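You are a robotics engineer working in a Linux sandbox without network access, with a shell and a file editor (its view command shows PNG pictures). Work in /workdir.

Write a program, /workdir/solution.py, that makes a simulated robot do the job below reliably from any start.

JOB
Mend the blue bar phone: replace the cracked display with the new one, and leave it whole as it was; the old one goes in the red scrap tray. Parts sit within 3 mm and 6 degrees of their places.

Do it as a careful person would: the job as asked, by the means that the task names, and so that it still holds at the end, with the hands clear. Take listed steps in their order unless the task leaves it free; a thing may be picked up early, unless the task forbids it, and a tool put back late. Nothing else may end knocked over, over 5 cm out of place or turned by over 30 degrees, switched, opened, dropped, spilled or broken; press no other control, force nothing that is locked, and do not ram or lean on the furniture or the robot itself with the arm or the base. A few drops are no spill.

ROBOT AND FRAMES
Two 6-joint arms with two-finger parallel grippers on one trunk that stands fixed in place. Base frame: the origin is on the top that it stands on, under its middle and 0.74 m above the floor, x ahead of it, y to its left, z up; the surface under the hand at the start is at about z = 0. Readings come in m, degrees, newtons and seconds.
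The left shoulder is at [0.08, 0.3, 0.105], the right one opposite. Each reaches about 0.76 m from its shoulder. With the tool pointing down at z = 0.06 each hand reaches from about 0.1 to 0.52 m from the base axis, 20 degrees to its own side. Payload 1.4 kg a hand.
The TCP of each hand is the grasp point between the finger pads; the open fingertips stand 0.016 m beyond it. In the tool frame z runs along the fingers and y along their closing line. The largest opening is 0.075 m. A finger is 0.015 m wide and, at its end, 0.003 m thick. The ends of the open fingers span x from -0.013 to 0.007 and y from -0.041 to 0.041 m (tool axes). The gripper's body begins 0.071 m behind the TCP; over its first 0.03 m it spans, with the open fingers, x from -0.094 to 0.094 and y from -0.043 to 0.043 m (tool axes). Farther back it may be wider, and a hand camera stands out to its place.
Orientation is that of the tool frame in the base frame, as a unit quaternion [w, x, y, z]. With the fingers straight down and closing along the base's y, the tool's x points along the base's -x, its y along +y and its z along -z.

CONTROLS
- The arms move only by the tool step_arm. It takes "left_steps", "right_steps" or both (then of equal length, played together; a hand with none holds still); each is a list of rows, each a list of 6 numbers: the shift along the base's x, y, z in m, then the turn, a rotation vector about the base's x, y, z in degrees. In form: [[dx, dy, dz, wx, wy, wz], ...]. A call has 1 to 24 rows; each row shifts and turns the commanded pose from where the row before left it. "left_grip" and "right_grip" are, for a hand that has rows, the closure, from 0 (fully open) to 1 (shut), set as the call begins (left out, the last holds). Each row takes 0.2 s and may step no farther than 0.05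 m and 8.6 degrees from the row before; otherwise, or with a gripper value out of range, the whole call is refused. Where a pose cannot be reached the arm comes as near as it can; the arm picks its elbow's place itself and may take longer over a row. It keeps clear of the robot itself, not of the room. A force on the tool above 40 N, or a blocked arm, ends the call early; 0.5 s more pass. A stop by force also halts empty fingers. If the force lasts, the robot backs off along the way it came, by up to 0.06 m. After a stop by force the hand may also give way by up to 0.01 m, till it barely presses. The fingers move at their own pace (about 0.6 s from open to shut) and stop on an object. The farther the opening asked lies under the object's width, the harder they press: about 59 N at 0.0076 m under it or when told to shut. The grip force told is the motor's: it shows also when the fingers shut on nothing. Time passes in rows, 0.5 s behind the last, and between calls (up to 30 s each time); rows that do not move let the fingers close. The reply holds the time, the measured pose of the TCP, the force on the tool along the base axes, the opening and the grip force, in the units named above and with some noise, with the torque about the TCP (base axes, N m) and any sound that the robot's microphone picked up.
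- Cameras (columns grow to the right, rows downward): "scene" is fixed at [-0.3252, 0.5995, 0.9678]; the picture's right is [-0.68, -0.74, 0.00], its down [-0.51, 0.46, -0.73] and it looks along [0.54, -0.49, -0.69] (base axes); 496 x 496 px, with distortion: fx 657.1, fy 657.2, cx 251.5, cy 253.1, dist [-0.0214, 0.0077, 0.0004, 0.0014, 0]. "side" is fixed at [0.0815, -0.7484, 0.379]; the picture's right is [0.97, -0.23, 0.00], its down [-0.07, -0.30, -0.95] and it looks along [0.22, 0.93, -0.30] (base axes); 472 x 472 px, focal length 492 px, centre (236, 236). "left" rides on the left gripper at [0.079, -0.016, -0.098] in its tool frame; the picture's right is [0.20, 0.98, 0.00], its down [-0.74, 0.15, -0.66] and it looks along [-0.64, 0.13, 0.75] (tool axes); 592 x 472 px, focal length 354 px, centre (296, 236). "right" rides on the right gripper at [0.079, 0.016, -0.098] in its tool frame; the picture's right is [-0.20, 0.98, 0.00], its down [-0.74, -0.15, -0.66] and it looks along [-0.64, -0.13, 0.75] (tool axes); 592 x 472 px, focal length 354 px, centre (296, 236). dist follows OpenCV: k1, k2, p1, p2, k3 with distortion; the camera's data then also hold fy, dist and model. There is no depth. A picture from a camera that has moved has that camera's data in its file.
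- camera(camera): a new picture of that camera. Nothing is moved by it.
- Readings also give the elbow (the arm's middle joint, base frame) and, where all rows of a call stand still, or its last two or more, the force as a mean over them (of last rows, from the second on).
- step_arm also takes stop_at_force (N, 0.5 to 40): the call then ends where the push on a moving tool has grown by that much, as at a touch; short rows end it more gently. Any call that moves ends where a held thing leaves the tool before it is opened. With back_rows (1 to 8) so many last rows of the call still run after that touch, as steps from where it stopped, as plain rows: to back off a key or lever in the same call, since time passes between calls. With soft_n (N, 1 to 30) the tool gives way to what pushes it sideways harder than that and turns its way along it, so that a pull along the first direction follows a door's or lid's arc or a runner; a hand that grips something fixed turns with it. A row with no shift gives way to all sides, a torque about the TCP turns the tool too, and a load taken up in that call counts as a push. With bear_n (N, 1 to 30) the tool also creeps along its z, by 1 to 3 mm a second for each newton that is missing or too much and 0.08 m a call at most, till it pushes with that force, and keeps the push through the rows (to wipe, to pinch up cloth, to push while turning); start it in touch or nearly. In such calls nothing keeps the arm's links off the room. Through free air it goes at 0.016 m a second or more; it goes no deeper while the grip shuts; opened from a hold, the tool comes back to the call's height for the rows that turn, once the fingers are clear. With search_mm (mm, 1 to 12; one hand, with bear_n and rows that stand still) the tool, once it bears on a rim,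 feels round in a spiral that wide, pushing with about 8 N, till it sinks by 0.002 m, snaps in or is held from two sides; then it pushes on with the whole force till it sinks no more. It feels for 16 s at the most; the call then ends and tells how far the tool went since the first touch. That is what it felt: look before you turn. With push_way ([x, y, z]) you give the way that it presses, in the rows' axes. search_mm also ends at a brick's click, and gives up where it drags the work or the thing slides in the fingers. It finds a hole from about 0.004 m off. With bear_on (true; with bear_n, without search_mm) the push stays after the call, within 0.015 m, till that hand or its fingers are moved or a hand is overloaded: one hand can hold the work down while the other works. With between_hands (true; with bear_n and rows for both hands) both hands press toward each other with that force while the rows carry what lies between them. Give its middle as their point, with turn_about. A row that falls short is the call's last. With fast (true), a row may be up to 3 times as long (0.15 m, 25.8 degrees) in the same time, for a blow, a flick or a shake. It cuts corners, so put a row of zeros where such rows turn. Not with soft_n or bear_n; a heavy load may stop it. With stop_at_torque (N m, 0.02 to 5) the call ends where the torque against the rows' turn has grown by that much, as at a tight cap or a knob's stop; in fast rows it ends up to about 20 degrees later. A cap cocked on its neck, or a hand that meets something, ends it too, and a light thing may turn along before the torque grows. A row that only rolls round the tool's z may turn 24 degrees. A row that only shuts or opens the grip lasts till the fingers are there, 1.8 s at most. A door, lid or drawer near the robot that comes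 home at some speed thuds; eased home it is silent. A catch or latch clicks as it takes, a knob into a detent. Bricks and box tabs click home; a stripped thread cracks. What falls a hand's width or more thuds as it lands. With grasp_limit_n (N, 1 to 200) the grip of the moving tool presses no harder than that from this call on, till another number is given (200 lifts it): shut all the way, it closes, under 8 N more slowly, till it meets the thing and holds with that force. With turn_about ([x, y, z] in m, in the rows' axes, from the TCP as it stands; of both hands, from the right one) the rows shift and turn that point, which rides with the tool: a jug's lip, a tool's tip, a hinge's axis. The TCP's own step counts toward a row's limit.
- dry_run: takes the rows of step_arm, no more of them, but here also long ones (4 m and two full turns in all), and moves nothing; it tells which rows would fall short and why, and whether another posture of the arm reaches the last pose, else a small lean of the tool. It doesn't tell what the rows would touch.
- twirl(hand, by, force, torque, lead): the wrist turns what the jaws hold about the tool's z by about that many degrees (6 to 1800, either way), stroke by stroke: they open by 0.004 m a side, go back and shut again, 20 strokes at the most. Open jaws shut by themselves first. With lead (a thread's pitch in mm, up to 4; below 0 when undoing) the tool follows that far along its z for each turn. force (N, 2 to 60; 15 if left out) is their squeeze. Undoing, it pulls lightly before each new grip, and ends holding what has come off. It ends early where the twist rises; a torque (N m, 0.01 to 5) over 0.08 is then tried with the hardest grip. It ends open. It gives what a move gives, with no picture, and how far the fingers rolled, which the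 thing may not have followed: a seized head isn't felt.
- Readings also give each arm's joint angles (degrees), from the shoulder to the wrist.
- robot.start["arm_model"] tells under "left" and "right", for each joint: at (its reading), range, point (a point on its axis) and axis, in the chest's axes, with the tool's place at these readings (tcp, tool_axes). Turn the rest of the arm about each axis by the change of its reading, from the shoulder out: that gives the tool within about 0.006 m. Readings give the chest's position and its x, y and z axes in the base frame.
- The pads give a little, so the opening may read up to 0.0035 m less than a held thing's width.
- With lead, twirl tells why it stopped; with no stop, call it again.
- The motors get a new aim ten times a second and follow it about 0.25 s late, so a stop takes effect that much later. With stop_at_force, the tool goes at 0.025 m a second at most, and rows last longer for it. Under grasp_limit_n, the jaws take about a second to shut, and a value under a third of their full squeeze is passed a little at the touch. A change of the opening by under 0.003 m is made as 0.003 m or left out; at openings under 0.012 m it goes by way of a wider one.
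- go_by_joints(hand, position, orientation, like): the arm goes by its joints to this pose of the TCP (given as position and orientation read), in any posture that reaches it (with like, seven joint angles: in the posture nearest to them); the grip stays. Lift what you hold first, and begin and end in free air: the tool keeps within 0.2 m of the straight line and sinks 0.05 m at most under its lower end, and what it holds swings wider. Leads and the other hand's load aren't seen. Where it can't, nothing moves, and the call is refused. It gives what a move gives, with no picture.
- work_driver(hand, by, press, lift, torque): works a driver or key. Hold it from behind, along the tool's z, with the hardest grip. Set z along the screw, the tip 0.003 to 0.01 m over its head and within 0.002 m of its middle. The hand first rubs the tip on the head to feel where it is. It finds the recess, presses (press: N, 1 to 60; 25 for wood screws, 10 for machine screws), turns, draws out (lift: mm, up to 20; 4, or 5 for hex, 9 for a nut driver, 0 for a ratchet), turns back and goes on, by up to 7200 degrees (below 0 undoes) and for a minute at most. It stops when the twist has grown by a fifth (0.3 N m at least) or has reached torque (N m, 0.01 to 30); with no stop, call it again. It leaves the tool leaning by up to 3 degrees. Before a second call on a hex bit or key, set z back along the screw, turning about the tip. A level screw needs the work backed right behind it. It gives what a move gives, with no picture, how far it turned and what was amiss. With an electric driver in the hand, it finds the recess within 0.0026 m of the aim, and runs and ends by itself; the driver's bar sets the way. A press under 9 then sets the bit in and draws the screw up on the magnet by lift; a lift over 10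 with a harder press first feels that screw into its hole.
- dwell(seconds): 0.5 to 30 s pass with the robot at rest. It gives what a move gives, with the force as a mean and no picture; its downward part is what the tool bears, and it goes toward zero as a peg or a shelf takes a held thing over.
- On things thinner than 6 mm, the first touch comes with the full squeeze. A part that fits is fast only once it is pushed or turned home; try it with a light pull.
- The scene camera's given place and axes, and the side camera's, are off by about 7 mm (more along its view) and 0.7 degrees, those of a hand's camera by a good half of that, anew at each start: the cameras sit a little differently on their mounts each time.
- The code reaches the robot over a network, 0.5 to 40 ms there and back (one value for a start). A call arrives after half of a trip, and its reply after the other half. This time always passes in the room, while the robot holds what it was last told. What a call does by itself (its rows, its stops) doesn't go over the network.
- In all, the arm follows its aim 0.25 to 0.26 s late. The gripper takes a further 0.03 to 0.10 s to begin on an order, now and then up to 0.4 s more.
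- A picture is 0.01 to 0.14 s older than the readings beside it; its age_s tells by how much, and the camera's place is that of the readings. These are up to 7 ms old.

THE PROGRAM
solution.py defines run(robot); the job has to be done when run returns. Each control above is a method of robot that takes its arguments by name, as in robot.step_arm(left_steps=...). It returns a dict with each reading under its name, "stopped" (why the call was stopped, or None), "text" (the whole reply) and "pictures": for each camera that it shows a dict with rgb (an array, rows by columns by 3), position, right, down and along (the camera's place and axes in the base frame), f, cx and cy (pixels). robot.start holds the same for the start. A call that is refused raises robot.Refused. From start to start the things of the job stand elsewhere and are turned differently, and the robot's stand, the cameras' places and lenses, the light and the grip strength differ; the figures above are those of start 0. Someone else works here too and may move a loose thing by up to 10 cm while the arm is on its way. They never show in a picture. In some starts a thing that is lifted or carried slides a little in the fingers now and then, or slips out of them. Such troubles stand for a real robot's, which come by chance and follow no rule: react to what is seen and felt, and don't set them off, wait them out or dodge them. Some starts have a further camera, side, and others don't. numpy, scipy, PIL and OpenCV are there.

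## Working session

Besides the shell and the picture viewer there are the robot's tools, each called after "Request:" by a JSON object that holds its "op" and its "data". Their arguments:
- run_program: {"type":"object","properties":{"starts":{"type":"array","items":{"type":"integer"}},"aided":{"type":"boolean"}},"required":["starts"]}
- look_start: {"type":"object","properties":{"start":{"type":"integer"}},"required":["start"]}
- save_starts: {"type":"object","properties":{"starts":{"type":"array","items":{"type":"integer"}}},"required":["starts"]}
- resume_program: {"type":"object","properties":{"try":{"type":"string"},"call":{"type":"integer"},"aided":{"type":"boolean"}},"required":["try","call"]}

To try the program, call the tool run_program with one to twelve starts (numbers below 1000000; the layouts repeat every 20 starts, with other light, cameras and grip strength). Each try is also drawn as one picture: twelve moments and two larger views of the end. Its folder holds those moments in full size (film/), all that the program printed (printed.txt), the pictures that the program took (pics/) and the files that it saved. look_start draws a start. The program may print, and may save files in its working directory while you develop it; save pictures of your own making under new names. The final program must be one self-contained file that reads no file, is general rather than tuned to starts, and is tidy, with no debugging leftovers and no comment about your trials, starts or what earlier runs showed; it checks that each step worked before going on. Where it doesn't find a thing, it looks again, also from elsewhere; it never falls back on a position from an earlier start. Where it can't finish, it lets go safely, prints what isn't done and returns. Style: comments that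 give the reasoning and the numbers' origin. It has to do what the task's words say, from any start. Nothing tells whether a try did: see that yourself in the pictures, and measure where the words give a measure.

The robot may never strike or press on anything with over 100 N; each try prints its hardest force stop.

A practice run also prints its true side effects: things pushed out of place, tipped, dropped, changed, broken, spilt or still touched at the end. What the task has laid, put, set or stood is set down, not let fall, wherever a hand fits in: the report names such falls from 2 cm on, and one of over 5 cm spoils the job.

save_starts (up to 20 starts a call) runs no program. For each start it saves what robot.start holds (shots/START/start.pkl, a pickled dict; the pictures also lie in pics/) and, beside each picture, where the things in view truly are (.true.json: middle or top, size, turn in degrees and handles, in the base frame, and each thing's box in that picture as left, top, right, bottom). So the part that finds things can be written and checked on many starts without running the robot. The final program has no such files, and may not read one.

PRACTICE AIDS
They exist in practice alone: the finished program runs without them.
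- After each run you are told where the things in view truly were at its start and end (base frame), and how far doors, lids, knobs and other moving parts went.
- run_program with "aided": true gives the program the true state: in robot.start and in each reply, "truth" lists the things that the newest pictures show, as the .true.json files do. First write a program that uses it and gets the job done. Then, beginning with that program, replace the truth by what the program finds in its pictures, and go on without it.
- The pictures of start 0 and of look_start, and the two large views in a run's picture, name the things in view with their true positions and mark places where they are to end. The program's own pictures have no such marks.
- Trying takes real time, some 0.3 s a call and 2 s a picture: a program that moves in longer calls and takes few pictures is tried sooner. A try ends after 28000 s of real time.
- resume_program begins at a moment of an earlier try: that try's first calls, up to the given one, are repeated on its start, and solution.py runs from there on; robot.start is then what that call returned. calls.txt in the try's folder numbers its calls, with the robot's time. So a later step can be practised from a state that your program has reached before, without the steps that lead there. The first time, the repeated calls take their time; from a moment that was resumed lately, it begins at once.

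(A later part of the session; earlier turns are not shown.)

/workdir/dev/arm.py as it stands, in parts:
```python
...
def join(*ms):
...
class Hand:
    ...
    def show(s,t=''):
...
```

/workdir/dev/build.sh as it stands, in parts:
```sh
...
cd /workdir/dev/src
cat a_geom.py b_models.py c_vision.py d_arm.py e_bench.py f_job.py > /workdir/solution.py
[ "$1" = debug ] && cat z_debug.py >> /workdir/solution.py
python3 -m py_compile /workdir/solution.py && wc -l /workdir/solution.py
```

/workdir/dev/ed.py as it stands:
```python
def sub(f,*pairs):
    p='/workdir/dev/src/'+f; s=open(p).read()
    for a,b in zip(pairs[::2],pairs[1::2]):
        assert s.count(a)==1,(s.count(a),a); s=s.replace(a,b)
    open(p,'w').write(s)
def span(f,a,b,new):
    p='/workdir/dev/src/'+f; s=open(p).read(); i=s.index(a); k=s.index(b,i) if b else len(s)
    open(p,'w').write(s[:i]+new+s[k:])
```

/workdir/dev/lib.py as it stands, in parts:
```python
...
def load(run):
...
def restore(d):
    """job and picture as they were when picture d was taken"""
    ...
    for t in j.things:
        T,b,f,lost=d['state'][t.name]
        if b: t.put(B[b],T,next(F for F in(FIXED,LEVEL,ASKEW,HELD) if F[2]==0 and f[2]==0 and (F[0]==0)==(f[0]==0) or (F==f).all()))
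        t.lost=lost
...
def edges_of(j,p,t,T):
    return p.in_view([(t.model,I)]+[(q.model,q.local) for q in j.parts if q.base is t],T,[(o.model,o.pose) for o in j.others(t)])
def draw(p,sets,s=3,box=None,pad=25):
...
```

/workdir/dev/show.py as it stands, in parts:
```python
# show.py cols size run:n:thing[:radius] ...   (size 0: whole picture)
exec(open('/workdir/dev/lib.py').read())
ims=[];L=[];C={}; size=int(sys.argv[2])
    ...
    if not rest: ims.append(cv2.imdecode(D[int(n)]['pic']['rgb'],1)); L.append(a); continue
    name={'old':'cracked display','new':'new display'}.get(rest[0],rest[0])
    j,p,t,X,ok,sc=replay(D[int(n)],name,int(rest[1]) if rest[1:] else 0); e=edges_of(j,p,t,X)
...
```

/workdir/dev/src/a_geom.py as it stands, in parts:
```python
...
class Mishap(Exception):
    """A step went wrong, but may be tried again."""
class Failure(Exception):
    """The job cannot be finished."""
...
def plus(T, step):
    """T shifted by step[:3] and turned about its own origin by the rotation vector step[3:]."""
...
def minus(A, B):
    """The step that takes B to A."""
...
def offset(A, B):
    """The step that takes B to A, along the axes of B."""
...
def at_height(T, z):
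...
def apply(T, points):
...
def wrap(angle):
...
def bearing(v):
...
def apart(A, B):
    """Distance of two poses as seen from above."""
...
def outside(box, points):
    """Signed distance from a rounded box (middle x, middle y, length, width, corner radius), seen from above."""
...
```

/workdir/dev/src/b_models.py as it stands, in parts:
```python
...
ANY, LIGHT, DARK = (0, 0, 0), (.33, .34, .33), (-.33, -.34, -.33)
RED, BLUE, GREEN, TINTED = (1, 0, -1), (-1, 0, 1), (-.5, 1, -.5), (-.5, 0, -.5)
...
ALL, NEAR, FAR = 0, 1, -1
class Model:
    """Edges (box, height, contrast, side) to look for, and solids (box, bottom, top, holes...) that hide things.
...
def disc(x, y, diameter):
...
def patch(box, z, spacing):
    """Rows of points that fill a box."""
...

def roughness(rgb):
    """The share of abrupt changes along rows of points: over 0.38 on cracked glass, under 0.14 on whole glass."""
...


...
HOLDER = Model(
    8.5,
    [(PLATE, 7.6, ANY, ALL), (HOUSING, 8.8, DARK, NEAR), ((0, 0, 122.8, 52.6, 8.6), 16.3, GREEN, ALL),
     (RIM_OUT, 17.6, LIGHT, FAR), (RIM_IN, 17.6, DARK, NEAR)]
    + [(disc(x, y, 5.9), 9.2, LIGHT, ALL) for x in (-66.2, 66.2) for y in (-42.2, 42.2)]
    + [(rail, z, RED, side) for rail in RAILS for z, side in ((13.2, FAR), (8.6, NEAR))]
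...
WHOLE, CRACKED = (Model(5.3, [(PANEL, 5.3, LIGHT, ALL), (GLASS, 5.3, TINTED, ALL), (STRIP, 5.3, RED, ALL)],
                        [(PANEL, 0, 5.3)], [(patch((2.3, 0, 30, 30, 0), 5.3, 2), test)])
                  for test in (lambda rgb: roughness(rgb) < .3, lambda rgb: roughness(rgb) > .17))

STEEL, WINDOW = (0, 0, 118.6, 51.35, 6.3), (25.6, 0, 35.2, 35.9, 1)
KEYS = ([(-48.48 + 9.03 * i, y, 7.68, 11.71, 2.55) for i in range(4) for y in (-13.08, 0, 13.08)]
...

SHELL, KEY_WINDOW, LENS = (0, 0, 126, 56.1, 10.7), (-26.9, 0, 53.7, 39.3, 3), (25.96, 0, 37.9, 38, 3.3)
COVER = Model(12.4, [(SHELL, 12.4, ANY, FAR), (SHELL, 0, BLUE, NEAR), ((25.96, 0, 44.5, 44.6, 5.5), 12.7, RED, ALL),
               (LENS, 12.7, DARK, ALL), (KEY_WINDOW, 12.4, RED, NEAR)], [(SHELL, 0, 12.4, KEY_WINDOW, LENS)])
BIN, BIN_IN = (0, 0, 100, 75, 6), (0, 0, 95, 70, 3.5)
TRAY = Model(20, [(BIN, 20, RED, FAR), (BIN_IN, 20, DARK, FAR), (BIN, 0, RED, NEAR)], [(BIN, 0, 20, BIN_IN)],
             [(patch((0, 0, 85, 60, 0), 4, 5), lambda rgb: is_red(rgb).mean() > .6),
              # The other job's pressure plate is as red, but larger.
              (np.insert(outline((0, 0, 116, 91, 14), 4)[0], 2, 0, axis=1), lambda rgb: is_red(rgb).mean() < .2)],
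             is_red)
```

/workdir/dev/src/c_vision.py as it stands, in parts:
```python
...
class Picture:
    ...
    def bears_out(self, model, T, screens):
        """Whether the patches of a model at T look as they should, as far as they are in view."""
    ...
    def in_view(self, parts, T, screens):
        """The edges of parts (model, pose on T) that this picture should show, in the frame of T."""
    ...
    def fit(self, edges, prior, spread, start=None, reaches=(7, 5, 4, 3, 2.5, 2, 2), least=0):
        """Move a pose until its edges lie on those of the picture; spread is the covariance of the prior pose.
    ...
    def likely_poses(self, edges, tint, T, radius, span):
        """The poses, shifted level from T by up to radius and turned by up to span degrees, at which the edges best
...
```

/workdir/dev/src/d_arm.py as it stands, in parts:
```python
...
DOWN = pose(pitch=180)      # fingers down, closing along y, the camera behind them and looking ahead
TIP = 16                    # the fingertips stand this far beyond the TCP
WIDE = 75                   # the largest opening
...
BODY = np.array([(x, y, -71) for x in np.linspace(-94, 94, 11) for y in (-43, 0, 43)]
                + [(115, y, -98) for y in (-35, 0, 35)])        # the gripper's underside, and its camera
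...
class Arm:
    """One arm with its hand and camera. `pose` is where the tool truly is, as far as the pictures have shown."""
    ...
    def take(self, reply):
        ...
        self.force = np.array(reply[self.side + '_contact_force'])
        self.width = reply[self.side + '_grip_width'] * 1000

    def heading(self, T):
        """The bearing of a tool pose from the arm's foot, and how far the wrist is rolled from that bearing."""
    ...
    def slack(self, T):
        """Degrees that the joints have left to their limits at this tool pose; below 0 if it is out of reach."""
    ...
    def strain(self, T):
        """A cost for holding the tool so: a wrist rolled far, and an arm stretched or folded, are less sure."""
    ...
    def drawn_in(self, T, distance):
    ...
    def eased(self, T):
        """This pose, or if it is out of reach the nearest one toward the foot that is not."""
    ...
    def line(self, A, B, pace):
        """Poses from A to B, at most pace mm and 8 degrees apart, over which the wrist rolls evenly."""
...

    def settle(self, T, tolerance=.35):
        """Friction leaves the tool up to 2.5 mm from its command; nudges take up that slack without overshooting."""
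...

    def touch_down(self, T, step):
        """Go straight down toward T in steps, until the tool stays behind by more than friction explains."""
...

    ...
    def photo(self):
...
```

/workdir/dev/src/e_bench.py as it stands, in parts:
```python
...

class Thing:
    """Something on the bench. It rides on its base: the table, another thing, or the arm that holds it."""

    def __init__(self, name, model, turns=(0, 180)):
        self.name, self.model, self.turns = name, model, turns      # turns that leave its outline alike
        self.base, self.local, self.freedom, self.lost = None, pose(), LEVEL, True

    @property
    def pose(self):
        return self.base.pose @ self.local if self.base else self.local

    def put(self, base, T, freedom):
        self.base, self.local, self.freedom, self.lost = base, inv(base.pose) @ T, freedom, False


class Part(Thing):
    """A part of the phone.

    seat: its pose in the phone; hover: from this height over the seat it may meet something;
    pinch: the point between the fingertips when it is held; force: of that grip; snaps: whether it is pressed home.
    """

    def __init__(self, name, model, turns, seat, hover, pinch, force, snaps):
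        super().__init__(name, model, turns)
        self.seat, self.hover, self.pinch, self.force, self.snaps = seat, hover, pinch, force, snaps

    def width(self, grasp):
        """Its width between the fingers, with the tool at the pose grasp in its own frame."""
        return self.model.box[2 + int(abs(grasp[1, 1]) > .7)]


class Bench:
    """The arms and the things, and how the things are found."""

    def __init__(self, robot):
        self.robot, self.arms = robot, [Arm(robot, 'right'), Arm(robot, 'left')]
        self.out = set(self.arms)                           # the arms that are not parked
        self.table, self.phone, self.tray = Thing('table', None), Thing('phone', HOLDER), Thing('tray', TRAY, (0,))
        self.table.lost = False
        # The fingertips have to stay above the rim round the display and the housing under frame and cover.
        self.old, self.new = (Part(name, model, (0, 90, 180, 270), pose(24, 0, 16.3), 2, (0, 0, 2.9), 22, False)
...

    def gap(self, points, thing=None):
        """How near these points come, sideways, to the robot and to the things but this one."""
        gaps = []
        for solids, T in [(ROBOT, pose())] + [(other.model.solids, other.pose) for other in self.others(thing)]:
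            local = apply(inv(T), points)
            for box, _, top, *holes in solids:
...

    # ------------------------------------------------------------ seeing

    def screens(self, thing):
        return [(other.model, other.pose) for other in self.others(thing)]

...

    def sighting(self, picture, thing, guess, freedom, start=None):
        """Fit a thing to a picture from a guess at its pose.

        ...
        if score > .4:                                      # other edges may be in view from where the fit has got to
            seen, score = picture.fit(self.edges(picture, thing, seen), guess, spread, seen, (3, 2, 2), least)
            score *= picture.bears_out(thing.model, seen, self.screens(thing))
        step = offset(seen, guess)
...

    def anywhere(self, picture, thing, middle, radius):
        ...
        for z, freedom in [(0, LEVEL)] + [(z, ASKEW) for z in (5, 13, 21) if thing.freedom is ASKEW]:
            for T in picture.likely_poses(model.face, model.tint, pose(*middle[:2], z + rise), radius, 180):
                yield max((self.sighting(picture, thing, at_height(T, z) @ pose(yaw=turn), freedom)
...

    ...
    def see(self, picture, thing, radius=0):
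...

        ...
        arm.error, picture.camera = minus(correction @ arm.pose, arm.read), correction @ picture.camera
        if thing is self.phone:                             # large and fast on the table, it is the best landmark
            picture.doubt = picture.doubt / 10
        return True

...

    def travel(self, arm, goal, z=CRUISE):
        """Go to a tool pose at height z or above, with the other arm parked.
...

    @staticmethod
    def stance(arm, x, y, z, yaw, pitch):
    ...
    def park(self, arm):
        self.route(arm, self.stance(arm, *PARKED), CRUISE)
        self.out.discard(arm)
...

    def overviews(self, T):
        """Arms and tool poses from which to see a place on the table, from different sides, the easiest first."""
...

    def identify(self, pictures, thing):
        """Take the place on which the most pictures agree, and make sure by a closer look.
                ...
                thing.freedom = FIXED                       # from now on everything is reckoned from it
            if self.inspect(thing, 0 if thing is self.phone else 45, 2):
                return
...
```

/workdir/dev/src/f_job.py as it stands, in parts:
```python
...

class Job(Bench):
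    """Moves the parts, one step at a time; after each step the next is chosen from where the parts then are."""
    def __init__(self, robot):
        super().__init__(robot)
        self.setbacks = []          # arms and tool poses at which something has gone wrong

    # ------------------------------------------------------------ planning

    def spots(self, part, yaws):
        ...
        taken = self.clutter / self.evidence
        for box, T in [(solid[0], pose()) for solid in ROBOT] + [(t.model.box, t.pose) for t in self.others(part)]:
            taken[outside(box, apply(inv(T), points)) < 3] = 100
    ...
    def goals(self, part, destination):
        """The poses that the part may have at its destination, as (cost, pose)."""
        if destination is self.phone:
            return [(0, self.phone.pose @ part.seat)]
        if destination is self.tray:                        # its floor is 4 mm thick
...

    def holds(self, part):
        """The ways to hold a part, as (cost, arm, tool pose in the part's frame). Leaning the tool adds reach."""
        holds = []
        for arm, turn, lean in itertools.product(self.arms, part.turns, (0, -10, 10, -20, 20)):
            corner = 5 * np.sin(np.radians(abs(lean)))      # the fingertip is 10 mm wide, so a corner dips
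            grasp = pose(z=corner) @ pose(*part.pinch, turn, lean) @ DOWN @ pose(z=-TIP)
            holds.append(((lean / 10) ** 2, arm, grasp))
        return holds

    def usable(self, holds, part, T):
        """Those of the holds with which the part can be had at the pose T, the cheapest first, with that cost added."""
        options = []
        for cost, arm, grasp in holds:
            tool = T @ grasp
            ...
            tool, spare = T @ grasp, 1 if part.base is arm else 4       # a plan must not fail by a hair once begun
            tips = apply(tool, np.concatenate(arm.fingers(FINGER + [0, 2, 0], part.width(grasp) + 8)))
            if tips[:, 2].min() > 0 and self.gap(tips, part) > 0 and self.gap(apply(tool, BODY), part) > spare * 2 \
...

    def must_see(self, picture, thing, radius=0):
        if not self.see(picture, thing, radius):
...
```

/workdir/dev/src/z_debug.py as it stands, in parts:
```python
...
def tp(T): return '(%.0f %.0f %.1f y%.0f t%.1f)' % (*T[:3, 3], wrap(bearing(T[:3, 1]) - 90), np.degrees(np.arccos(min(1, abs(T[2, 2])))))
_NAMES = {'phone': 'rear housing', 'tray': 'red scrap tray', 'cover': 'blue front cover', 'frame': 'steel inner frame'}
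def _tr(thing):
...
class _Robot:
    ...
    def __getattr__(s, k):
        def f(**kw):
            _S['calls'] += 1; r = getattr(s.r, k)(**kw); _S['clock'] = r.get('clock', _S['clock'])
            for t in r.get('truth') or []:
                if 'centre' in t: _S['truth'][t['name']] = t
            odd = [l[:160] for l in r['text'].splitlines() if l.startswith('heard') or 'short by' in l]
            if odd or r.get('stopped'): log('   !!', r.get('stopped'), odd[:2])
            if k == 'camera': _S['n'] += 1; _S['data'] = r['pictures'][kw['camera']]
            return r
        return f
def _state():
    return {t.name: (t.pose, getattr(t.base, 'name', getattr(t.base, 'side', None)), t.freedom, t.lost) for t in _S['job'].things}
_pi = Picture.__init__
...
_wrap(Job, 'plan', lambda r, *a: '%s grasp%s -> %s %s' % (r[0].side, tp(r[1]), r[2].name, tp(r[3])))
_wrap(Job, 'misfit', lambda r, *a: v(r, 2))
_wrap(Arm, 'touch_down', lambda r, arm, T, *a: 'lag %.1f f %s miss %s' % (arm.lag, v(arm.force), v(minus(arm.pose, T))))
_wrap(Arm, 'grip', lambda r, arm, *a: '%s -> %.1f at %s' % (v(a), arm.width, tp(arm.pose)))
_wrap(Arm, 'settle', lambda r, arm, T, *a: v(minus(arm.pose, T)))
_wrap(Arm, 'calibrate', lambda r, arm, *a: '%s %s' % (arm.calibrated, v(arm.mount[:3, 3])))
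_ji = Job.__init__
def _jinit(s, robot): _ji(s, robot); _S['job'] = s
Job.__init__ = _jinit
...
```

```bash
cd /workdir/dev; cp -r src /tmp/src_1130; cat > /tmp/e.py <<'EOF'
import sys; sys.path.insert(0,'/workdir/dev')
from ed import *
span('b_models.py','STEEL, WINDOW =','SHELL, KEY_WINDOW','''STEEL, WINDOW = (0, 0, 118.6, 51.35, 6.3), (25.6, 0, 35.5, 35.7, 1)
FRAME = Model(6.35, [(STEEL, 6.35, ANY, ALL), (STEEL, 0, ANY, NEAR), (WINDOW, 6.35, ANY, NEAR)],
              [(STEEL, 0, 6.35, WINDOW)])

MAT = (0, 0, 37.7, 41.8, 2)
KEYPAD = Model(6.4, [((-12.48 + 9.03 * i, y, 7.68, 11.71, 2.55), 6.4, LIGHT, FAR)
                     for i in range(4) for y in (-13.08, 0, 13.08)] + [(MAT, .5, ANY, NEAR)],
               [(MAT, 0, 4.4), ((1, 0, 35, 38, 2), 4.4, 6.4)])
BAND = (0, 0, 14.7, 41.8, 2)
CALL_KEYS = Model(6.4, [((-1, y, 10.6, 10.7, 2.55), 6.4, LIGHT, FAR) for y in (-13.57, 13.57)]
                  + [((-1, 0, 11.7, 13.65, 2.55), 6.4, LIGHT, FAR), (disc(-.6, -13.6, 4.46), 6.4, RED, ALL),
                     (disc(-.6, 13.6, 4.46), 6.4, GREEN, ALL), (BAND, 4.5, ANY, FAR), (BAND, .5, ANY, NEAR)],
                  [(BAND, 0, 4.4), ((-1, 0, 12, 38, 2), 4.4, 6.4)])
BLOCK = (0, 0, 8.1, 19.5, 2)
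EARPIECE = Model(4.5, [(BLOCK, 4.5, ANY, FAR), (BLOCK, .5, DARK, NEAR), ((0, 0, 5.2, 15.8, 2.5), 4.5, RED, ALL)],
                 [(BLOCK, 0, 4.5)], [(patch((0, 0, 3, 13, 0), 4.5, 1), lambda rgb: is_yellow(rgb).mean() > .5)], is_yellow)

''')
sub('b_models.py','''def roughness(rgb):''','''def is_yellow(rgb):
    return rgb[..., :2].min(-1) > 1.3 * rgb[..., 2]


def roughness(rgb):''')

span('d_arm.py','    def settle(','    def touch_down(','''    def settle(self, T, tolerance):
        """Friction leaves the tool up to 2.5 mm from its command; nudges take up that slack without overshooting.
        Three times that much means that the tool is blocked."""
        for _ in range(8):
            if abs(minus(T, self.pose)).max() > tolerance and norm(minus(self.command, self.read)[:3]) < 7.5:
                self.nudge(T)

    def relax(self):
        """Bring the command to where the tool is, so that it neither presses nor creeps on."""
        self.move(self.pose, pace=8)

''')
sub('d_arm.py',"        self.width = reply[self.side + '_grip_width'] * 1000\n","        self.width, self.squeeze = reply[self.side + '_grip_width'] * 1000, reply[self.side + '_grip_force']\n")

span('e_bench.py','class Thing:','    def gap(','''class Thing:
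    """Something on the bench. It rides on its base: the table, another thing, or the arm that holds it."""

    def __init__(self, name, model, turns=(0,)):
        self.name, self.model, self.turns = name, model, turns      # turns at which it could be mistaken
        self.base, self.local, self.freedom, self.lost = None, pose(), LEVEL, True

    @property
    def pose(self):
        return self.base.pose @ self.local if self.base else self.local

    @property
    def stack(self):
        """This thing, the one that it rides on, and so on."""
        return [self] + getattr(self.base, 'stack', [])

    def put(self, base, T, freedom):
        self.base, self.local, self.freedom, self.lost = base, inv(base.pose) @ T, freedom, False


class Part(Thing):
    """A part of the phone.

    home, seat: what it belongs on, and its pose there; hover: from this height over the seat it may meet something;
    fit: how far aside and above the seat its corners may seem to be when it is in; snaps: whether it is pressed home;
    pinch: the point between the fingertips when it is held; force: of that grip.
    """

    def __init__(self, name, model, turns, home, seat, hover, fit, snaps, pinch, force):
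        super().__init__(name, model, turns)
        self.home, self.seat, self.hover, self.fit, self.snaps = home, seat, hover, np.array(fit), snaps
        self.pinch, self.force = np.array(pinch, float), force

    @property
    def target(self):
        return self.home.pose @ self.seat

    @property
    def misfit(self):
        """How far aside, and how far above or below, its corners are from their places in the seat."""
        corners = np.array([(x, y, 0) for x in (-.5, .5) for y in (-.5, .5)]) * [*self.model.box[2:4], 0]
        miss = abs(apply(inv(self.target) @ self.pose, corners) - corners)
        return np.array([miss[:, :2].max(), miss[:, 2].max()])

    def footprint(self, margin):
        """Points that fill its underside and a margin round it."""
        x, y, length, width, radius = self.model.box
        return patch((x, y, length + 2 * margin, width + 2 * margin, radius + margin), 0, 3)

    def width(self, grasp):
        """Its width between the fingers, with the tool at the pose grasp in its own frame."""
        return self.model.box[2 + int(abs(grasp[1, 1]) > .7)]


class Bench:
    """The arms and the things, and how the things are found."""

    def __init__(self, robot):
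        self.robot, self.arms = robot, [Arm(robot, 'right'), Arm(robot, 'left')]
        self.out = set(self.arms)                           # the arms that are not parked
        self.table, self.phone, self.tray = Thing('table', None), Thing('phone', HOLDER, (0, 180)), Thing('tray', TRAY)
        self.table.lost = False
        # The fingertips have to stay above the rims of the seats, and above the housing under frame and cover.
        self.old, self.new = (Part(name, model, (0, 90, 180, 270), self.phone, pose(24, 0, 16.3), 2, (.9, 1.8), False,
                                   (0, 0, 3), 22)
                              for name, model in (('cracked display', CRACKED), ('new display', WHOLE)))
        self.frame = Part('frame', FRAME, (0, 180), self.phone, pose(z=16.3), 6, (2, 3.5), True, (-10, 0, 2.3), 45)
        self.cover = Part('cover', COVER, (0, 180), self.phone, pose(z=16.1), 7, (2, 3.5), True, (0, 0, 4.5), 45)
        self.pieces = [Part(name, model, (0,), self.frame, pose(x, 0, 6.5), 1.5, (.55, 2.5), False, (0, 0, 2), 15)
                       for name, model, x in (('keypad', KEYPAD, -36), ('call key strip', CALL_KEYS, -6),
                                              ('earpiece', EARPIECE, 52.1))]
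        self.parts = [self.old, self.new, self.frame, self.cover, *self.pieces]
        self.things = [self.phone, self.tray, *self.parts]
        for part in self.parts:
            if part is not self.new:
                part.put(part.home, part.target, FIXED)
        # Until a picture shows it bare, the table counts as cluttered.
        self.clutter, self.evidence = np.full((2, MAP[1], MAP[1]), 1e-3)

    @property
    def held(self):
        return next((part for part in self.parts if part.base in self.arms), None)

    def others(self, thing):
        """The models and poses of the things whose places are known, but for this one and what rides on it."""
        return [(other.model, other.pose) for other in self.things
                if thing not in other.stack and not any(below.lost for below in other.stack)]

''')
sub('e_bench.py',"[(other.model.solids, other.pose) for other in self.others(thing)]:\n            local","[(model.solids, T) for model, T in self.others(thing)]:\n            local",
'''    # ------------------------------------------------------------ seeing
''','''    def headroom(self, points, thing):
        """How high these points are above the table and the things but this one."""
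        heights = [points[:, 2].min()]
        for model, T in self.others(thing):
            local = apply(inv(T), points)
            heights += [local[outside(box, local) < 0, 2].min(initial=999) - top for box, _, top, *_ in model.solids]
        return min(heights)

    # ------------------------------------------------------------ seeing
''')
span('e_bench.py','    def screens(','    def sighting(','''    def edges(self, picture, thing, T, doubtful=True):
        """The edges that the picture should show of a thing at T and of the parts on it, with or without those that
        may have been shaken out of their seats."""
        parts = [(other.model, inv(thing.pose) @ other.pose) for other in self.things if thing in other.stack
                 and (doubtful or other is thing or other.freedom is FIXED)]
        return picture.in_view(parts, T, self.others(thing))

''')
sub('e_bench.py','''            seen, score = picture.fit(self.edges(picture, thing, seen), guess, spread, seen, (3, 2, 2), least)
            score *= picture.bears_out(thing.model, seen, self.screens(thing))''',
'''            seen, score = picture.fit(self.edges(picture, thing, seen, False), guess, spread, seen, (4, 3, 2, 2), least)
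            score *= picture.bears_out(thing.model, seen, self.others(thing))''',
'''            for T in picture.likely_poses(model.face, model.tint, pose(*middle[:2], z + rise), radius, 180):''',
'''            start = pose(*middle[:2], z + rise, bearing(thing.pose[:3, 0]))
            for T in picture.likely_poses(model.face, model.tint, start, radius, 180 if thing.turns[1:] else 90):''',
'''        if thing is self.phone:                             # large and fast on the table, it is the best landmark
            picture.doubt = picture.doubt / 10
''','''        if thing is self.phone or thing is self.frame:      # these are landmarks for what lies on or beside them
            picture.doubt = picture.doubt / 10
''')
span('e_bench.py','    def travel(','    @staticmethod','''    def travel(self, arm, goal):
        """Go to a tool pose, or with a part in the hand to a place above it, with the other arm parked."""
        for other in self.out - {arm}:
            self.park(other)
        self.out.add(arm)
        self.route(arm, goal)

    def route(self, arm, goal):
        if arm.squeeze > 8 and not self.held:               # a step broke off with the fingers shut, maybe on something
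            arm.grip(arm.width + 10)
        for _ in range(3):
            if self.held:
                stops = self.skim(arm, self.held, self.way(arm, arm.pose, goal))
            else:
                stops = self.way(arm, *(at_height(T, max(CRUISE, T[2, 3])) for T in (arm.pose, goal)))
            stops = [arm.eased(T) for T in stops] + [goal] * (not self.held)
            if arm.move(*stops) or norm(minus(arm.pose, stops[-1])) < 10:
                return
            # It has come up against a limit or against itself; toward the middle of its reach it is free again.
            arm.move(pose(z=8) @ arm.drawn_in(arm.pose, np.clip(apart(arm.pose, arm.foot) - 280, -25, 25)))
        raise Mishap(f'the {arm.side} arm fell short')

    @staticmethod
    def way(arm, start, goal):
        """Stops from start to goal. What is tall stands at the back of the table, so the hand draws back before it
        goes sideways or turns."""
        def in_lane(T, x):
            x = max(x, arm.foot[0, 3] + np.sqrt(max(0, ELBOW_ROOM ** 2 - (T[1, 3] - arm.foot[1, 3]) ** 2)))
            X = pose(x - T[0, 3]) @ T
            return plus(X, [0, 0, 0, 0, 0, arm.heading(X)[0] - arm.heading(T)[0]])      # with the wrist as it was

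        turn = abs(sum(arm.heading(start)) - sum(arm.heading(goal)))
        if apart(start, goal) < 70 and turn < 35:
            return [start, goal]
        far = abs(start[1, 3] - goal[1, 3]) > 130 or turn > 35
        x = LANE if far else max(LANE, min(start[0, 3], goal[0, 3]))
        first, last = in_lane(start, x), in_lane(goal, x)
        return [start, first, *(in_lane(T, x) for T in arm.line(first, last, 50)), goal]

    def skim(self, arm, part, stops):
        """The same way, but just high enough for the part to pass over everything, so that it comes to no harm
        should it slip. The hand errs by 3 mm where it last took its bearings, and the more the farther it goes."""
        way = stops[:1] + [T for A, B in zip(stops, stops[1:]) for T in arm.line(A, B, 25)]
        points = apply(part.local, part.footprint(10))
        heights = np.array([T[2, 3] - self.headroom(apply(T, points), part) + 6 + apart(T, way[0]) / 35 for T in way])
        along = np.cumsum([0] + [apart(A, B) for A, B in zip(way, way[1:])])
        return [at_height(T, max(heights - abs(along - s))) for T, s in zip(way, along)]       # slopes of 1 in 1

''')
sub('e_bench.py',"self.route(arm, self.stance(arm, *PARKED), CRUISE)","self.route(arm, self.stance(arm, *PARKED))")
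span('e_bench.py','    def overviews(','    def identify(','''    def overviews(self, T, steep=False):
        """Arms and tool poses from which to see a place, from different sides, the easiest first.

        A steep view is near, and has the place at the edge of the picture where the camera looks almost straight down.
        """
        options = []
        backs = (-36,) if steep else (40, 80, 120, 160, 200)
        for arm, yaw, back in itertools.product(self.arms, range(-180, 180, 20), backs):
            view = pose(*T[:2, 3], T[2, 3] + 48 if steep else 135, yaw) @ pose(-back) @ DOWN
            beyond = apply(view, BODY)[:, 0].max() - T[0, 3]            # toward the leaflets
            if (steep or view[0, 3] < max(240, T[0, 3] - 140)) and apart(view, arm.foot) > 150:
                cost = beyond / 40 if steep else abs(back - 110) / 60
                options.append((cost + arm.strain(view) + .3 * (arm not in self.out), arm, yaw, view))
        used = []
        for _, arm, yaw, view in sorted(options, key=lambda option: option[0]):
            if all(abs(wrap(yaw - other)) > 30 for other in used) and self.gap(apply(view, BODY)) > 20 \\
                    and arm.slack(view) > 3:
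                used.append(yaw)
                yield arm, view

    def pictures_of(self, T, count, steep=False):
        """Go and take pictures of a place, from up to so many sides."""
        for arm, view in itertools.islice(self.overviews(T, steep), count):
            self.travel(arm, view)
            if arm.width < WIDE - 3:
                arm.grip(WIDE)
            yield arm.photo()

    def spot(self, picture, thing, radius):
        """Like see, but with the hand's bearings taken first from the landmark near by, if there is one."""
        for landmark in (self.phone, self.frame):
            known = landmark.freedom is not ASKEW and not landmark.lost and thing not in landmark.stack
            if known and apart(thing.pose, landmark.pose) < 90 and self.see(picture, landmark):
                break
        if not self.see(picture, thing, radius):
            return False
        if thing.freedom is ASKEW and self.headroom(apply(at_height(thing.pose, 99), thing.footprint(2)), thing) > 96:
            thing.put(self.table, pose(*thing.pose[:2, 3], 0, bearing(thing.pose[:3, 0])), LEVEL)   # nothing is under it
        return True

    def inspect(self, thing, T, radius, views):
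        """Look for a thing near T, from up to so many sides. True if it is found."""
        thing.local = T
        for picture in self.pictures_of(T, views):
            if self.spot(picture, thing, radius):
                self.note(picture)
                return True
        return False

''')
sub('e_bench.py',"if self.inspect(thing, 0 if thing is self.phone else 45, 2):","if self.inspect(thing, thing.pose, 0 if thing is self.phone else 45, 2):")

sub('f_job.py','''        self.setbacks = []          # arms and tool poses at which something has gone wrong
''','''        self.setbacks = []          # arms and tool poses at which something has gone wrong
        self.falls = []             # where parts have slipped from the fingers
''',
"[(t.model.box, t.pose) for t in self.others(part)]","[(model.box, T) for model, T in self.others(part)]",
'''        if destination is self.phone:
            return [(0, self.phone.pose @ part.seat)]''','''        if destination is part.home:
            return [(0, part.target)]''')
span('f_job.py','    def holds(','    def usable(','''    def holds(self, part):
        """The ways to hold a part, as (cost, arm, tool pose in the part's frame). Leaning the tool adds reach. What
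        lies askew may have room for the fingers only higher up or toward one end."""
        holds, end = [], part.model.box[2] / 5
        shifts = [(0, 0)] + [(x, z) for x in (0, -end, end) for z in (0, 1.2)][1:] * (part.freedom is ASKEW)
        for arm, turn, lean, (x, z) in itertools.product(self.arms, range(0, 360, 90), (0, -10, 10, -20, 20), shifts):
            corner = 5 * np.sin(np.radians(abs(lean)))      # the fingertip is 10 mm wide, so a corner dips
            grasp = pose(x, 0, z + corner) @ pose(*part.pinch, turn, lean) @ DOWN @ pose(z=-TIP)
            if part.width(grasp) + ROOM < WIDE and not (x and turn % 180):
                holds.append(((lean / 10) ** 2 + abs(x) / end + z, arm, grasp))
        return holds

''')
sub('f_job.py','part.width(grasp) + 8)))','part.width(grasp) + ROOM - 2)))',
'''class Job(Bench):''','''ROOM = 10                   # the fingers open this much wider than the part


class Job(Bench):''')
span('f_job.py','    def must_see(',None,'''    def lose(self, thing):
        thing.put(self.table, thing.pose, thing.freedom)
        thing.lost = True

    def must(self, seen, thing):
        if not seen:
            if thing.freedom is LEVEL or thing.freedom is ASKEW:
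                self.lose(thing)
            raise Mishap(f'the {thing.name} is not where it was')

    def must_see(self, picture, *things):
        for thing in things:
            self.must(self.see(picture, thing), thing)

    def shake(self, T):
        """Something has fallen or jammed at T, so what lies open and loose in its seat near by has to be checked."""
        for part in self.parts:
            lid = self.cover if part in self.pieces else self.frame
            if part.base is part.home and not part.snaps and lid.base is not self.phone and apart(part.pose, T) < 130:
                part.freedom = ASKEW

    def pick(self, arm, part, grasp):
        """Steer the fingers round a part, grip it and draw it up."""
        def look(radius=0):
            sought = part.base if part.freedom is FIXED else part
            self.must(self.spot(arm.photo(), sought, radius * (sought is part)), sought)

        planned, width = part.pose, part.width(grasp)
        self.travel(arm, self.lookout(arm, planned @ grasp))
        arm.grip(width + ROOM + 4)
        look(130)
        if norm(minus(part.pose, planned)) > 25:
            raise Mishap(f'the {part.name} has moved')
        arm.move(part.pose @ pose(z=part.model.top + 6) @ grasp, pace=12)
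        arm.grip(width + ROOM)
        look()
        arm.move(part.pose @ pose(z=1) @ grasp, pace=6)
        for _ in range(3):
            arm.settle(part.pose @ grasp, .45)
            arm.relax()
            look()
            if (abs(offset(arm.pose, part.pose @ grasp)) < [2, 1.5, .7, 2, 2, 2]).all():
                break
        arm.grip(0, part.force)
        if abs(arm.width - width + .6) > 1.8:               # the pads give a little
            part.pinch[2] += .5 if arm.width > width else -.5       # they met the rim, or passed over the part
            arm.grip(width + ROOM)
            raise Mishap(f'the fingers missed the {part.name}')
        arm.load, start = arm.width, arm.read
        part.put(arm, part.pose, HELD)
        # A part that is snapped in lets go at 7 to 15 N, and the arm gives about 1.5 mm for each newton.
        arm.lift(11, 4)
        while minus(arm.read, start)[2] < 6:
            if arm.lag < -50:
                self.release(arm, part)
                raise Mishap(f'the {part.name} does not come off')
            arm.lift(5, 3)
        self.must_see(arm.photo(), part)

    def release(self, arm, part):
        """Let go without a jolt, and draw back for a look."""
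        arm.move(pose(z=-1) @ arm.pose, pace=4)
        part.put(self.table, part.pose, ASKEW)
        arm.grip(arm.width + 9)
        arm.lift(part.model.top + 10, 6)
        arm.move(self.lookout(arm, pose(z=-part.model.top - 10) @ arm.pose))
        return arm.photo()

    def lay(self, arm, part, support, goal):
        """Set a part down on the table or in the tray."""
        place = inv(support.pose) @ goal
        self.travel(arm, goal @ inv(part.local))
        picture = arm.photo()
        self.see(picture, part)
        if support is self.tray:
            self.must(self.see(picture, support, 130), support)
            if apart(support.pose @ place, goal) > 25 or abs(minus(support.pose @ place, goal)[5]) > 15:
                raise Mishap('the tray has moved')
            goal = support.pose @ place
        arm.move(pose(z=6) @ goal @ inv(part.local), pace=6)
        arm.touch_down(goal @ inv(part.local), 2)
        if part.pose[2, 3] > goal[2, 3] + 10:
            raise Mishap(f'something is in the way of the {part.name}')
        picture = self.release(arm, part)
        if support is self.tray:
            self.must_see(picture, support)
        part.put(self.table, pose(*part.pose[:2, 3], goal[2, 3], bearing(part.pose[:3, 0])), LEVEL)
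        self.must_see(picture, part)

    def insert(self, arm, part):
        """Put a part into its seat. Most have half a millimetre of play and nothing that guides them in, and friction
        bends each descent. So the part is set down lightly, and lifted and aimed afresh until it is seen to be in."""
        self.travel(arm, part.target @ inv(part.local))
        self.must_see(arm.photo(), part.home, part)
        height = part.hover + 4
        arm.move(pose(z=height) @ part.target @ inv(part.local), pace=6)
        self.must_see(arm.photo(), part.home, part)
        for aside in (0, 0, 0, -.4, .4, 0, -.7, .7, -1, 1):
            tool, arm.sounds = part.target @ pose(y=aside) @ inv(part.local), ''
            arm.settle(pose(z=height) @ tool, .6)
            arm.touch_down(tool, 1.3)
            self.must_see(arm.photo(), part.home, part)
            if (part.misfit < part.fit).all():
                break
            arm.move(pose(z=height + 1) @ tool, pace=6)
        else:
            raise Mishap(f'the {part.name} does not go in')
        while part.snaps and 'snap' not in arm.sounds:
            if arm.force[2] > 33 or arm.lag > 55:
                arm.relax()
                self.shake(part.pose)
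                raise Mishap(f'the {part.name} does not snap in')
            arm.lift(-4, 2)
        picture = self.release(arm, part)
        part.put(part.home, part.pose, ASKEW)
        if part.snaps:
            self.judge(picture, part)

    def judge(self, picture, part):
        """Decide whether a part sits in its seat or lies loose."""
        self.must_see(picture, part.home)
        self.must(self.see(picture, part), part)
        if (part.misfit < part.fit + [.25, 0]).all():       # it may have slid against the rim
            part.put(part.home, part.target, FIXED)
        else:
            part.put(self.table, part.pose, ASKEW)

    def check(self, part):
        """Judge a part from above; from the side, lying on the rim could not be told from lying a little aside."""
        for picture in self.pictures_of(part.pose, 1, steep=True):
            return self.judge(picture, part)
        raise Failure(f'the {part.name} cannot be checked')

    # ------------------------------------------------------------ the order of things

    def to_do(self):
        """The parts that are not yet where they next belong, each with that place."""
        def pending(*steps):
            return [(part, place) for part, place in steps
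                    if part.base is not place or part.lost or part.freedom is ASKEW]

        def urgency(piece):         # first those that have yet to be looked at, then those whose seats are free
            return piece.base is self.frame or piece.lost, self.headroom(apply(piece.target, piece.footprint(0)), piece)

        if not self.old.lost and self.old.base is self.table:
            inside = apply(inv(self.tray.pose), self.old.pose[:3, 3])
            if outside(BIN_IN, inside) < -17 and inside[2] < 9:
                self.old.put(self.tray, self.old.pose, FIXED)
        displays = pending((self.old, self.tray), (self.new, self.phone))
        pieces = pending(*((piece, self.frame) for piece in sorted(self.pieces, key=urgency, reverse=True)))
        opening = pending((self.cover, self.table)) if displays or pieces else []
        if displays or pieces and self.frame.base is not self.phone:
            opening += pending((self.frame, self.table))
        return opening + pieces + displays + pending((self.frame, self.phone), (self.cover, self.phone))

    def find(self, thing):
        """Look where it was last, then where something has fallen, then everywhere."""
        places = [thing.pose] + [T for T in self.falls[::-1] if 50 < apart(T, thing.pose) < 200][:1]
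        if not any(self.inspect(thing, T, 140, 3) for T in places):
            self.search(thing)

    def advance(self, part, destination):
        """One step toward having the part at its destination: find it, check it, pick it up, or put it down."""
        held = self.held
        if held and held.base.emptied:                      # it has slipped out, and lies somewhere below
            held.base.load = 0
            held.put(self.table, at_height(held.pose, 0), ASKEW)
            self.falls.append(held.pose)
            self.shake(held.pose)
            return self.lose(held)
        if held and (held is not part or destination.lost):
            part, destination = held, self.table
        for thing in (part, destination):
            if thing.lost:
                return self.find(thing)
        if part.base is part.home and part.freedom is ASKEW:
            return self.check(part)
        arm, grasp, support, goal = self.plan(part, destination)
        tool = (goal if held else part.pose) @ grasp
        try:
            if not held:
                self.pick(arm, part, grasp)
            elif support is part.home:
                self.insert(arm, part)
            else:
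                self.lay(arm, part, support, goal)
        except Mishap:
            if not arm.emptied:                             # a slip is chance; anything else may happen again
                self.setbacks.append((arm, tool))
            raise

    def mend(self):
        for picture in self.search(self.phone, self.new, self.tray):
            self.note(picture)
        for _ in range(90):                                 # thirteen steps do it if nothing goes wrong
            steps = self.to_do()
            if not steps:
                return
            try:
                self.advance(*steps[0])
            except Mishap as mishap:
                print('again:', mishap)
        raise Failure('too many steps went wrong')

    def set_down(self, anywhere):
        """Lay what is still held on a bare place, or anywhere: straight down from where it is."""
        if self.held and anywhere:
            self.held.base.touch_down(at_height(self.held.base.pose, TIP), 3)
            self.release(self.held.base, self.held)
        elif self.held:
            self.advance(self.held, self.table)

    def withdraw(self):
        """Empty the hands and park them, as far as that can be done."""
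        for step, argument in [(self.set_down, False), (self.set_down, True)] + [(self.park, arm) for arm in self.out]:
            try:
                step(argument)
            except (Failure, Mishap, self.robot.Refused) as trouble:
                print('while withdrawing:', trouble)


def run(robot):
    job = Job(robot)
    try:
        job.mend()
        print('done')
    except (Failure, Mishap, robot.Refused) as trouble:
        print('stopped:', trouble)
        print('not done:', ', '.join(f'{part.name} to {place.name}' for part, place in job.to_do()))
    finally:
        job.withdraw()


''')
EOF
python3 /tmp/e.py && python3 - <<'EOF'
import sys; sys.path.insert(0,'/workdir/dev')
from ed import *
sub('z_debug.py',"'frame': 'steel inner frame'}","'frame': 'steel inner frame', 'keypad': 'number keypad'}\n_DROP = {}\n",
"""            _S['calls'] += 1; r = getattr(s.r, k)(**kw);""","""            _S['calls'] += 1
            if k == 'step_arm' and _S.get('drop') is not None:
                key = [a for a in kw if a.endswith('_steps')][0]; side = key[:-6]; rows = kw[key]; n = int(_S['drop']); _S['drop'] -= len(rows)
                if n < len(rows):
                    _S['drop'] = None; log('   INJECT drop at row', n, 'of', len(rows))
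                    r = s.r.step_arm(**{key: rows[:n] or [[0] * 6]})
                    s.r.step_arm(**{key: (rows[n:] + [[0] * 6] * 2)[:2], side + '_grip': max(0, 1 - (r[side + '_grip_width'] * 1000 + 5) / 75)})
                    r = dict(s.r.step_arm(**{key: [[0, 0, .02, 0, 0, 0]]})); r = dict(s.r.step_arm(**{key: [[0] * 6] * 5, side + '_grip': 1})); r['stopped'] = 'injected: the held thing left the tool'; _S['calls'] += 3
                    return r
            r = getattr(s.r, k)(**kw);""",
"""_wrap(Job, 'misfit', lambda r, *a: v(r, 2))
""","""_wrap(Job, 'judge', lambda r, j, p, part: '%s %s %s' % (part.name, part.base.name, _rel(part)))
_wrap(Job, 'check')
def _rel(part):
    a, b = (_S['truth'].get(_NAMES.get(t.name, t.name)) for t in (part, part.home))
    if not (a and b): return ''
    A, B = (pose(*np.multiply(t['centre'], 1e3), t['yaw'] + 90) for t in (a, b))
    return 'TRUE rel %s tilt %s z %s' % (v((offset(A, B) - np.r_[part.seat[:2, 3], 0, 0, 0, 0])[[0, 1, 5]]), a['tilt'], a['foot_top_z'])
_mf = Part.misfit.fget
def _misfit(s):
    r = _mf(s); log('   misfit', s.name[:7], v(r, 2), v(offset(s.pose, s.target), 2), _rel(s)); return r
Part.misfit = property(_misfit)
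_sk = Bench.skim
def _skim(s, arm, part, stops):
    r = _sk(s, arm, part, stops); c = _S.setdefault('carries', {}); c[part.name] = c.get(part.name, 0) + 1
    log('   skim', v([(T @ part.local)[2, 3] for T in r], 0))
    if c[part.name] in _DROP.get(part.name, ()): _S['drop'] = 1 + _S['rng'].uniform(0, 1) * len(r)
    return r
Bench.skim = _skim
""",
"def _jinit(s, robot): _ji(s, robot); _S['job'] = s","def _jinit(s, robot): _ji(s, robot); _S['job'] = s; _S['rng'] = np.random.default_rng(int(robot.start['pictures']['left']['rgb'].sum()))",
"_wrap(Arm, 'settle', lambda r, arm, T, *a: v(minus(arm.pose, T)))","_wrap(Arm, 'settle', lambda r, arm, T, *a: v(minus(arm.pose, T)))\n_wrap(Arm, 'relax', lambda r, arm: tp(arm.pose))")
s=open('/workdir/dev/lib.py').read()
s=s.replace("        T,b,f,lost=d['state'][t.name]\n","        if t.name not in d['state']: continue\n        T,b,f,lost=d['state'][t.name]\n")
s=s.replace("    return p.in_view([(t.model,I)]+[(q.model,q.local) for q in j.parts if q.base is t],T,[(o.model,o.pose) for o in j.others(t)])","    return j.edges(p,t,T,False)")
open('/workdir/dev/lib.py','w').write(s)
s=open('/workdir/dev/show.py').read().replace("'new':'new display'}","'new':'new display','strip':'call key strip'}"); open('/workdir/dev/show.py','w').write(s)
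EOF
./build.sh debug; cat > t16.py <<'EOF'
# pieces in their seats: scores and misfits, from old pictures
exec(open('/workdir/dev/lib.py').read())
import re
R={}; FS=[]
for r in sorted(glob.glob('/workdir/runs/018_start*')+glob.glob('/workdir/runs/020_start2[16]')):
    run=r.split('/')[-1]
    if run=='018_start13': continue
    D=load(run); k=0
    for l in open(r+'/log.txt'):
        m=re.search(r'#(\d+) see frame ok (\S{4})',l)
        if m and k<7:
            k+=1; d=D[int(m[1])]; j,p,B=restore(d); ok=j.see(p,j.frame); X=j.frame.pose
            FS.append((float(m[2]),j.sighting(p,j.frame,X,j.frame.freedom).score))
            for q in j.pieces:
                q.freedom=ASKEW; s=j.sighting(p,q,q.pose,ASKEW); R.setdefault(q.name,[]).append([s.score,*offset(s.seen,q.target)]); q.freedom=FIXED
np.set_printoptions(precision=2)
print('frame old/new',np.mean(FS,0),np.min(FS,0))
for k,v in R.items(): v=np.array(v); v=v[v[:,0]>0]; print(k,len(v),'med',np.median(v,0),'sd',1.5*np.median(abs(v-np.median(v,0)),0),'score pct',np.percentile(v[:,0],[3,10,25]))
EOF
python3 t16.py
```

```text
1381 /workdir/solution.py
frame old/new [0.95 0.94] [0.86 0.84]
keypad 69 med [ 0.99  0.31 -0.04 -0.49  0.34 -0.68  0.11] sd [0.01 0.15 0.06 0.28 0.36 0.22 0.17] score pct [0.96 0.98 0.99]
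call key strip 69 med [ 0.92  0.04 -0.07 -0.3  -0.21  0.6  -0.01] sd [0.07 0.43 0.17 0.46 0.95 1.7  0.72] score pct [0.81 0.85 0.87]
earpiece 69 med [ 0.73 -0.25  0.05  0.75 -0.05 -6.85  0.33] sd [0.03 0.84 0.16 0.67 0.57 1.56 0.94] score pct [0.62 0.66 0.71]
```

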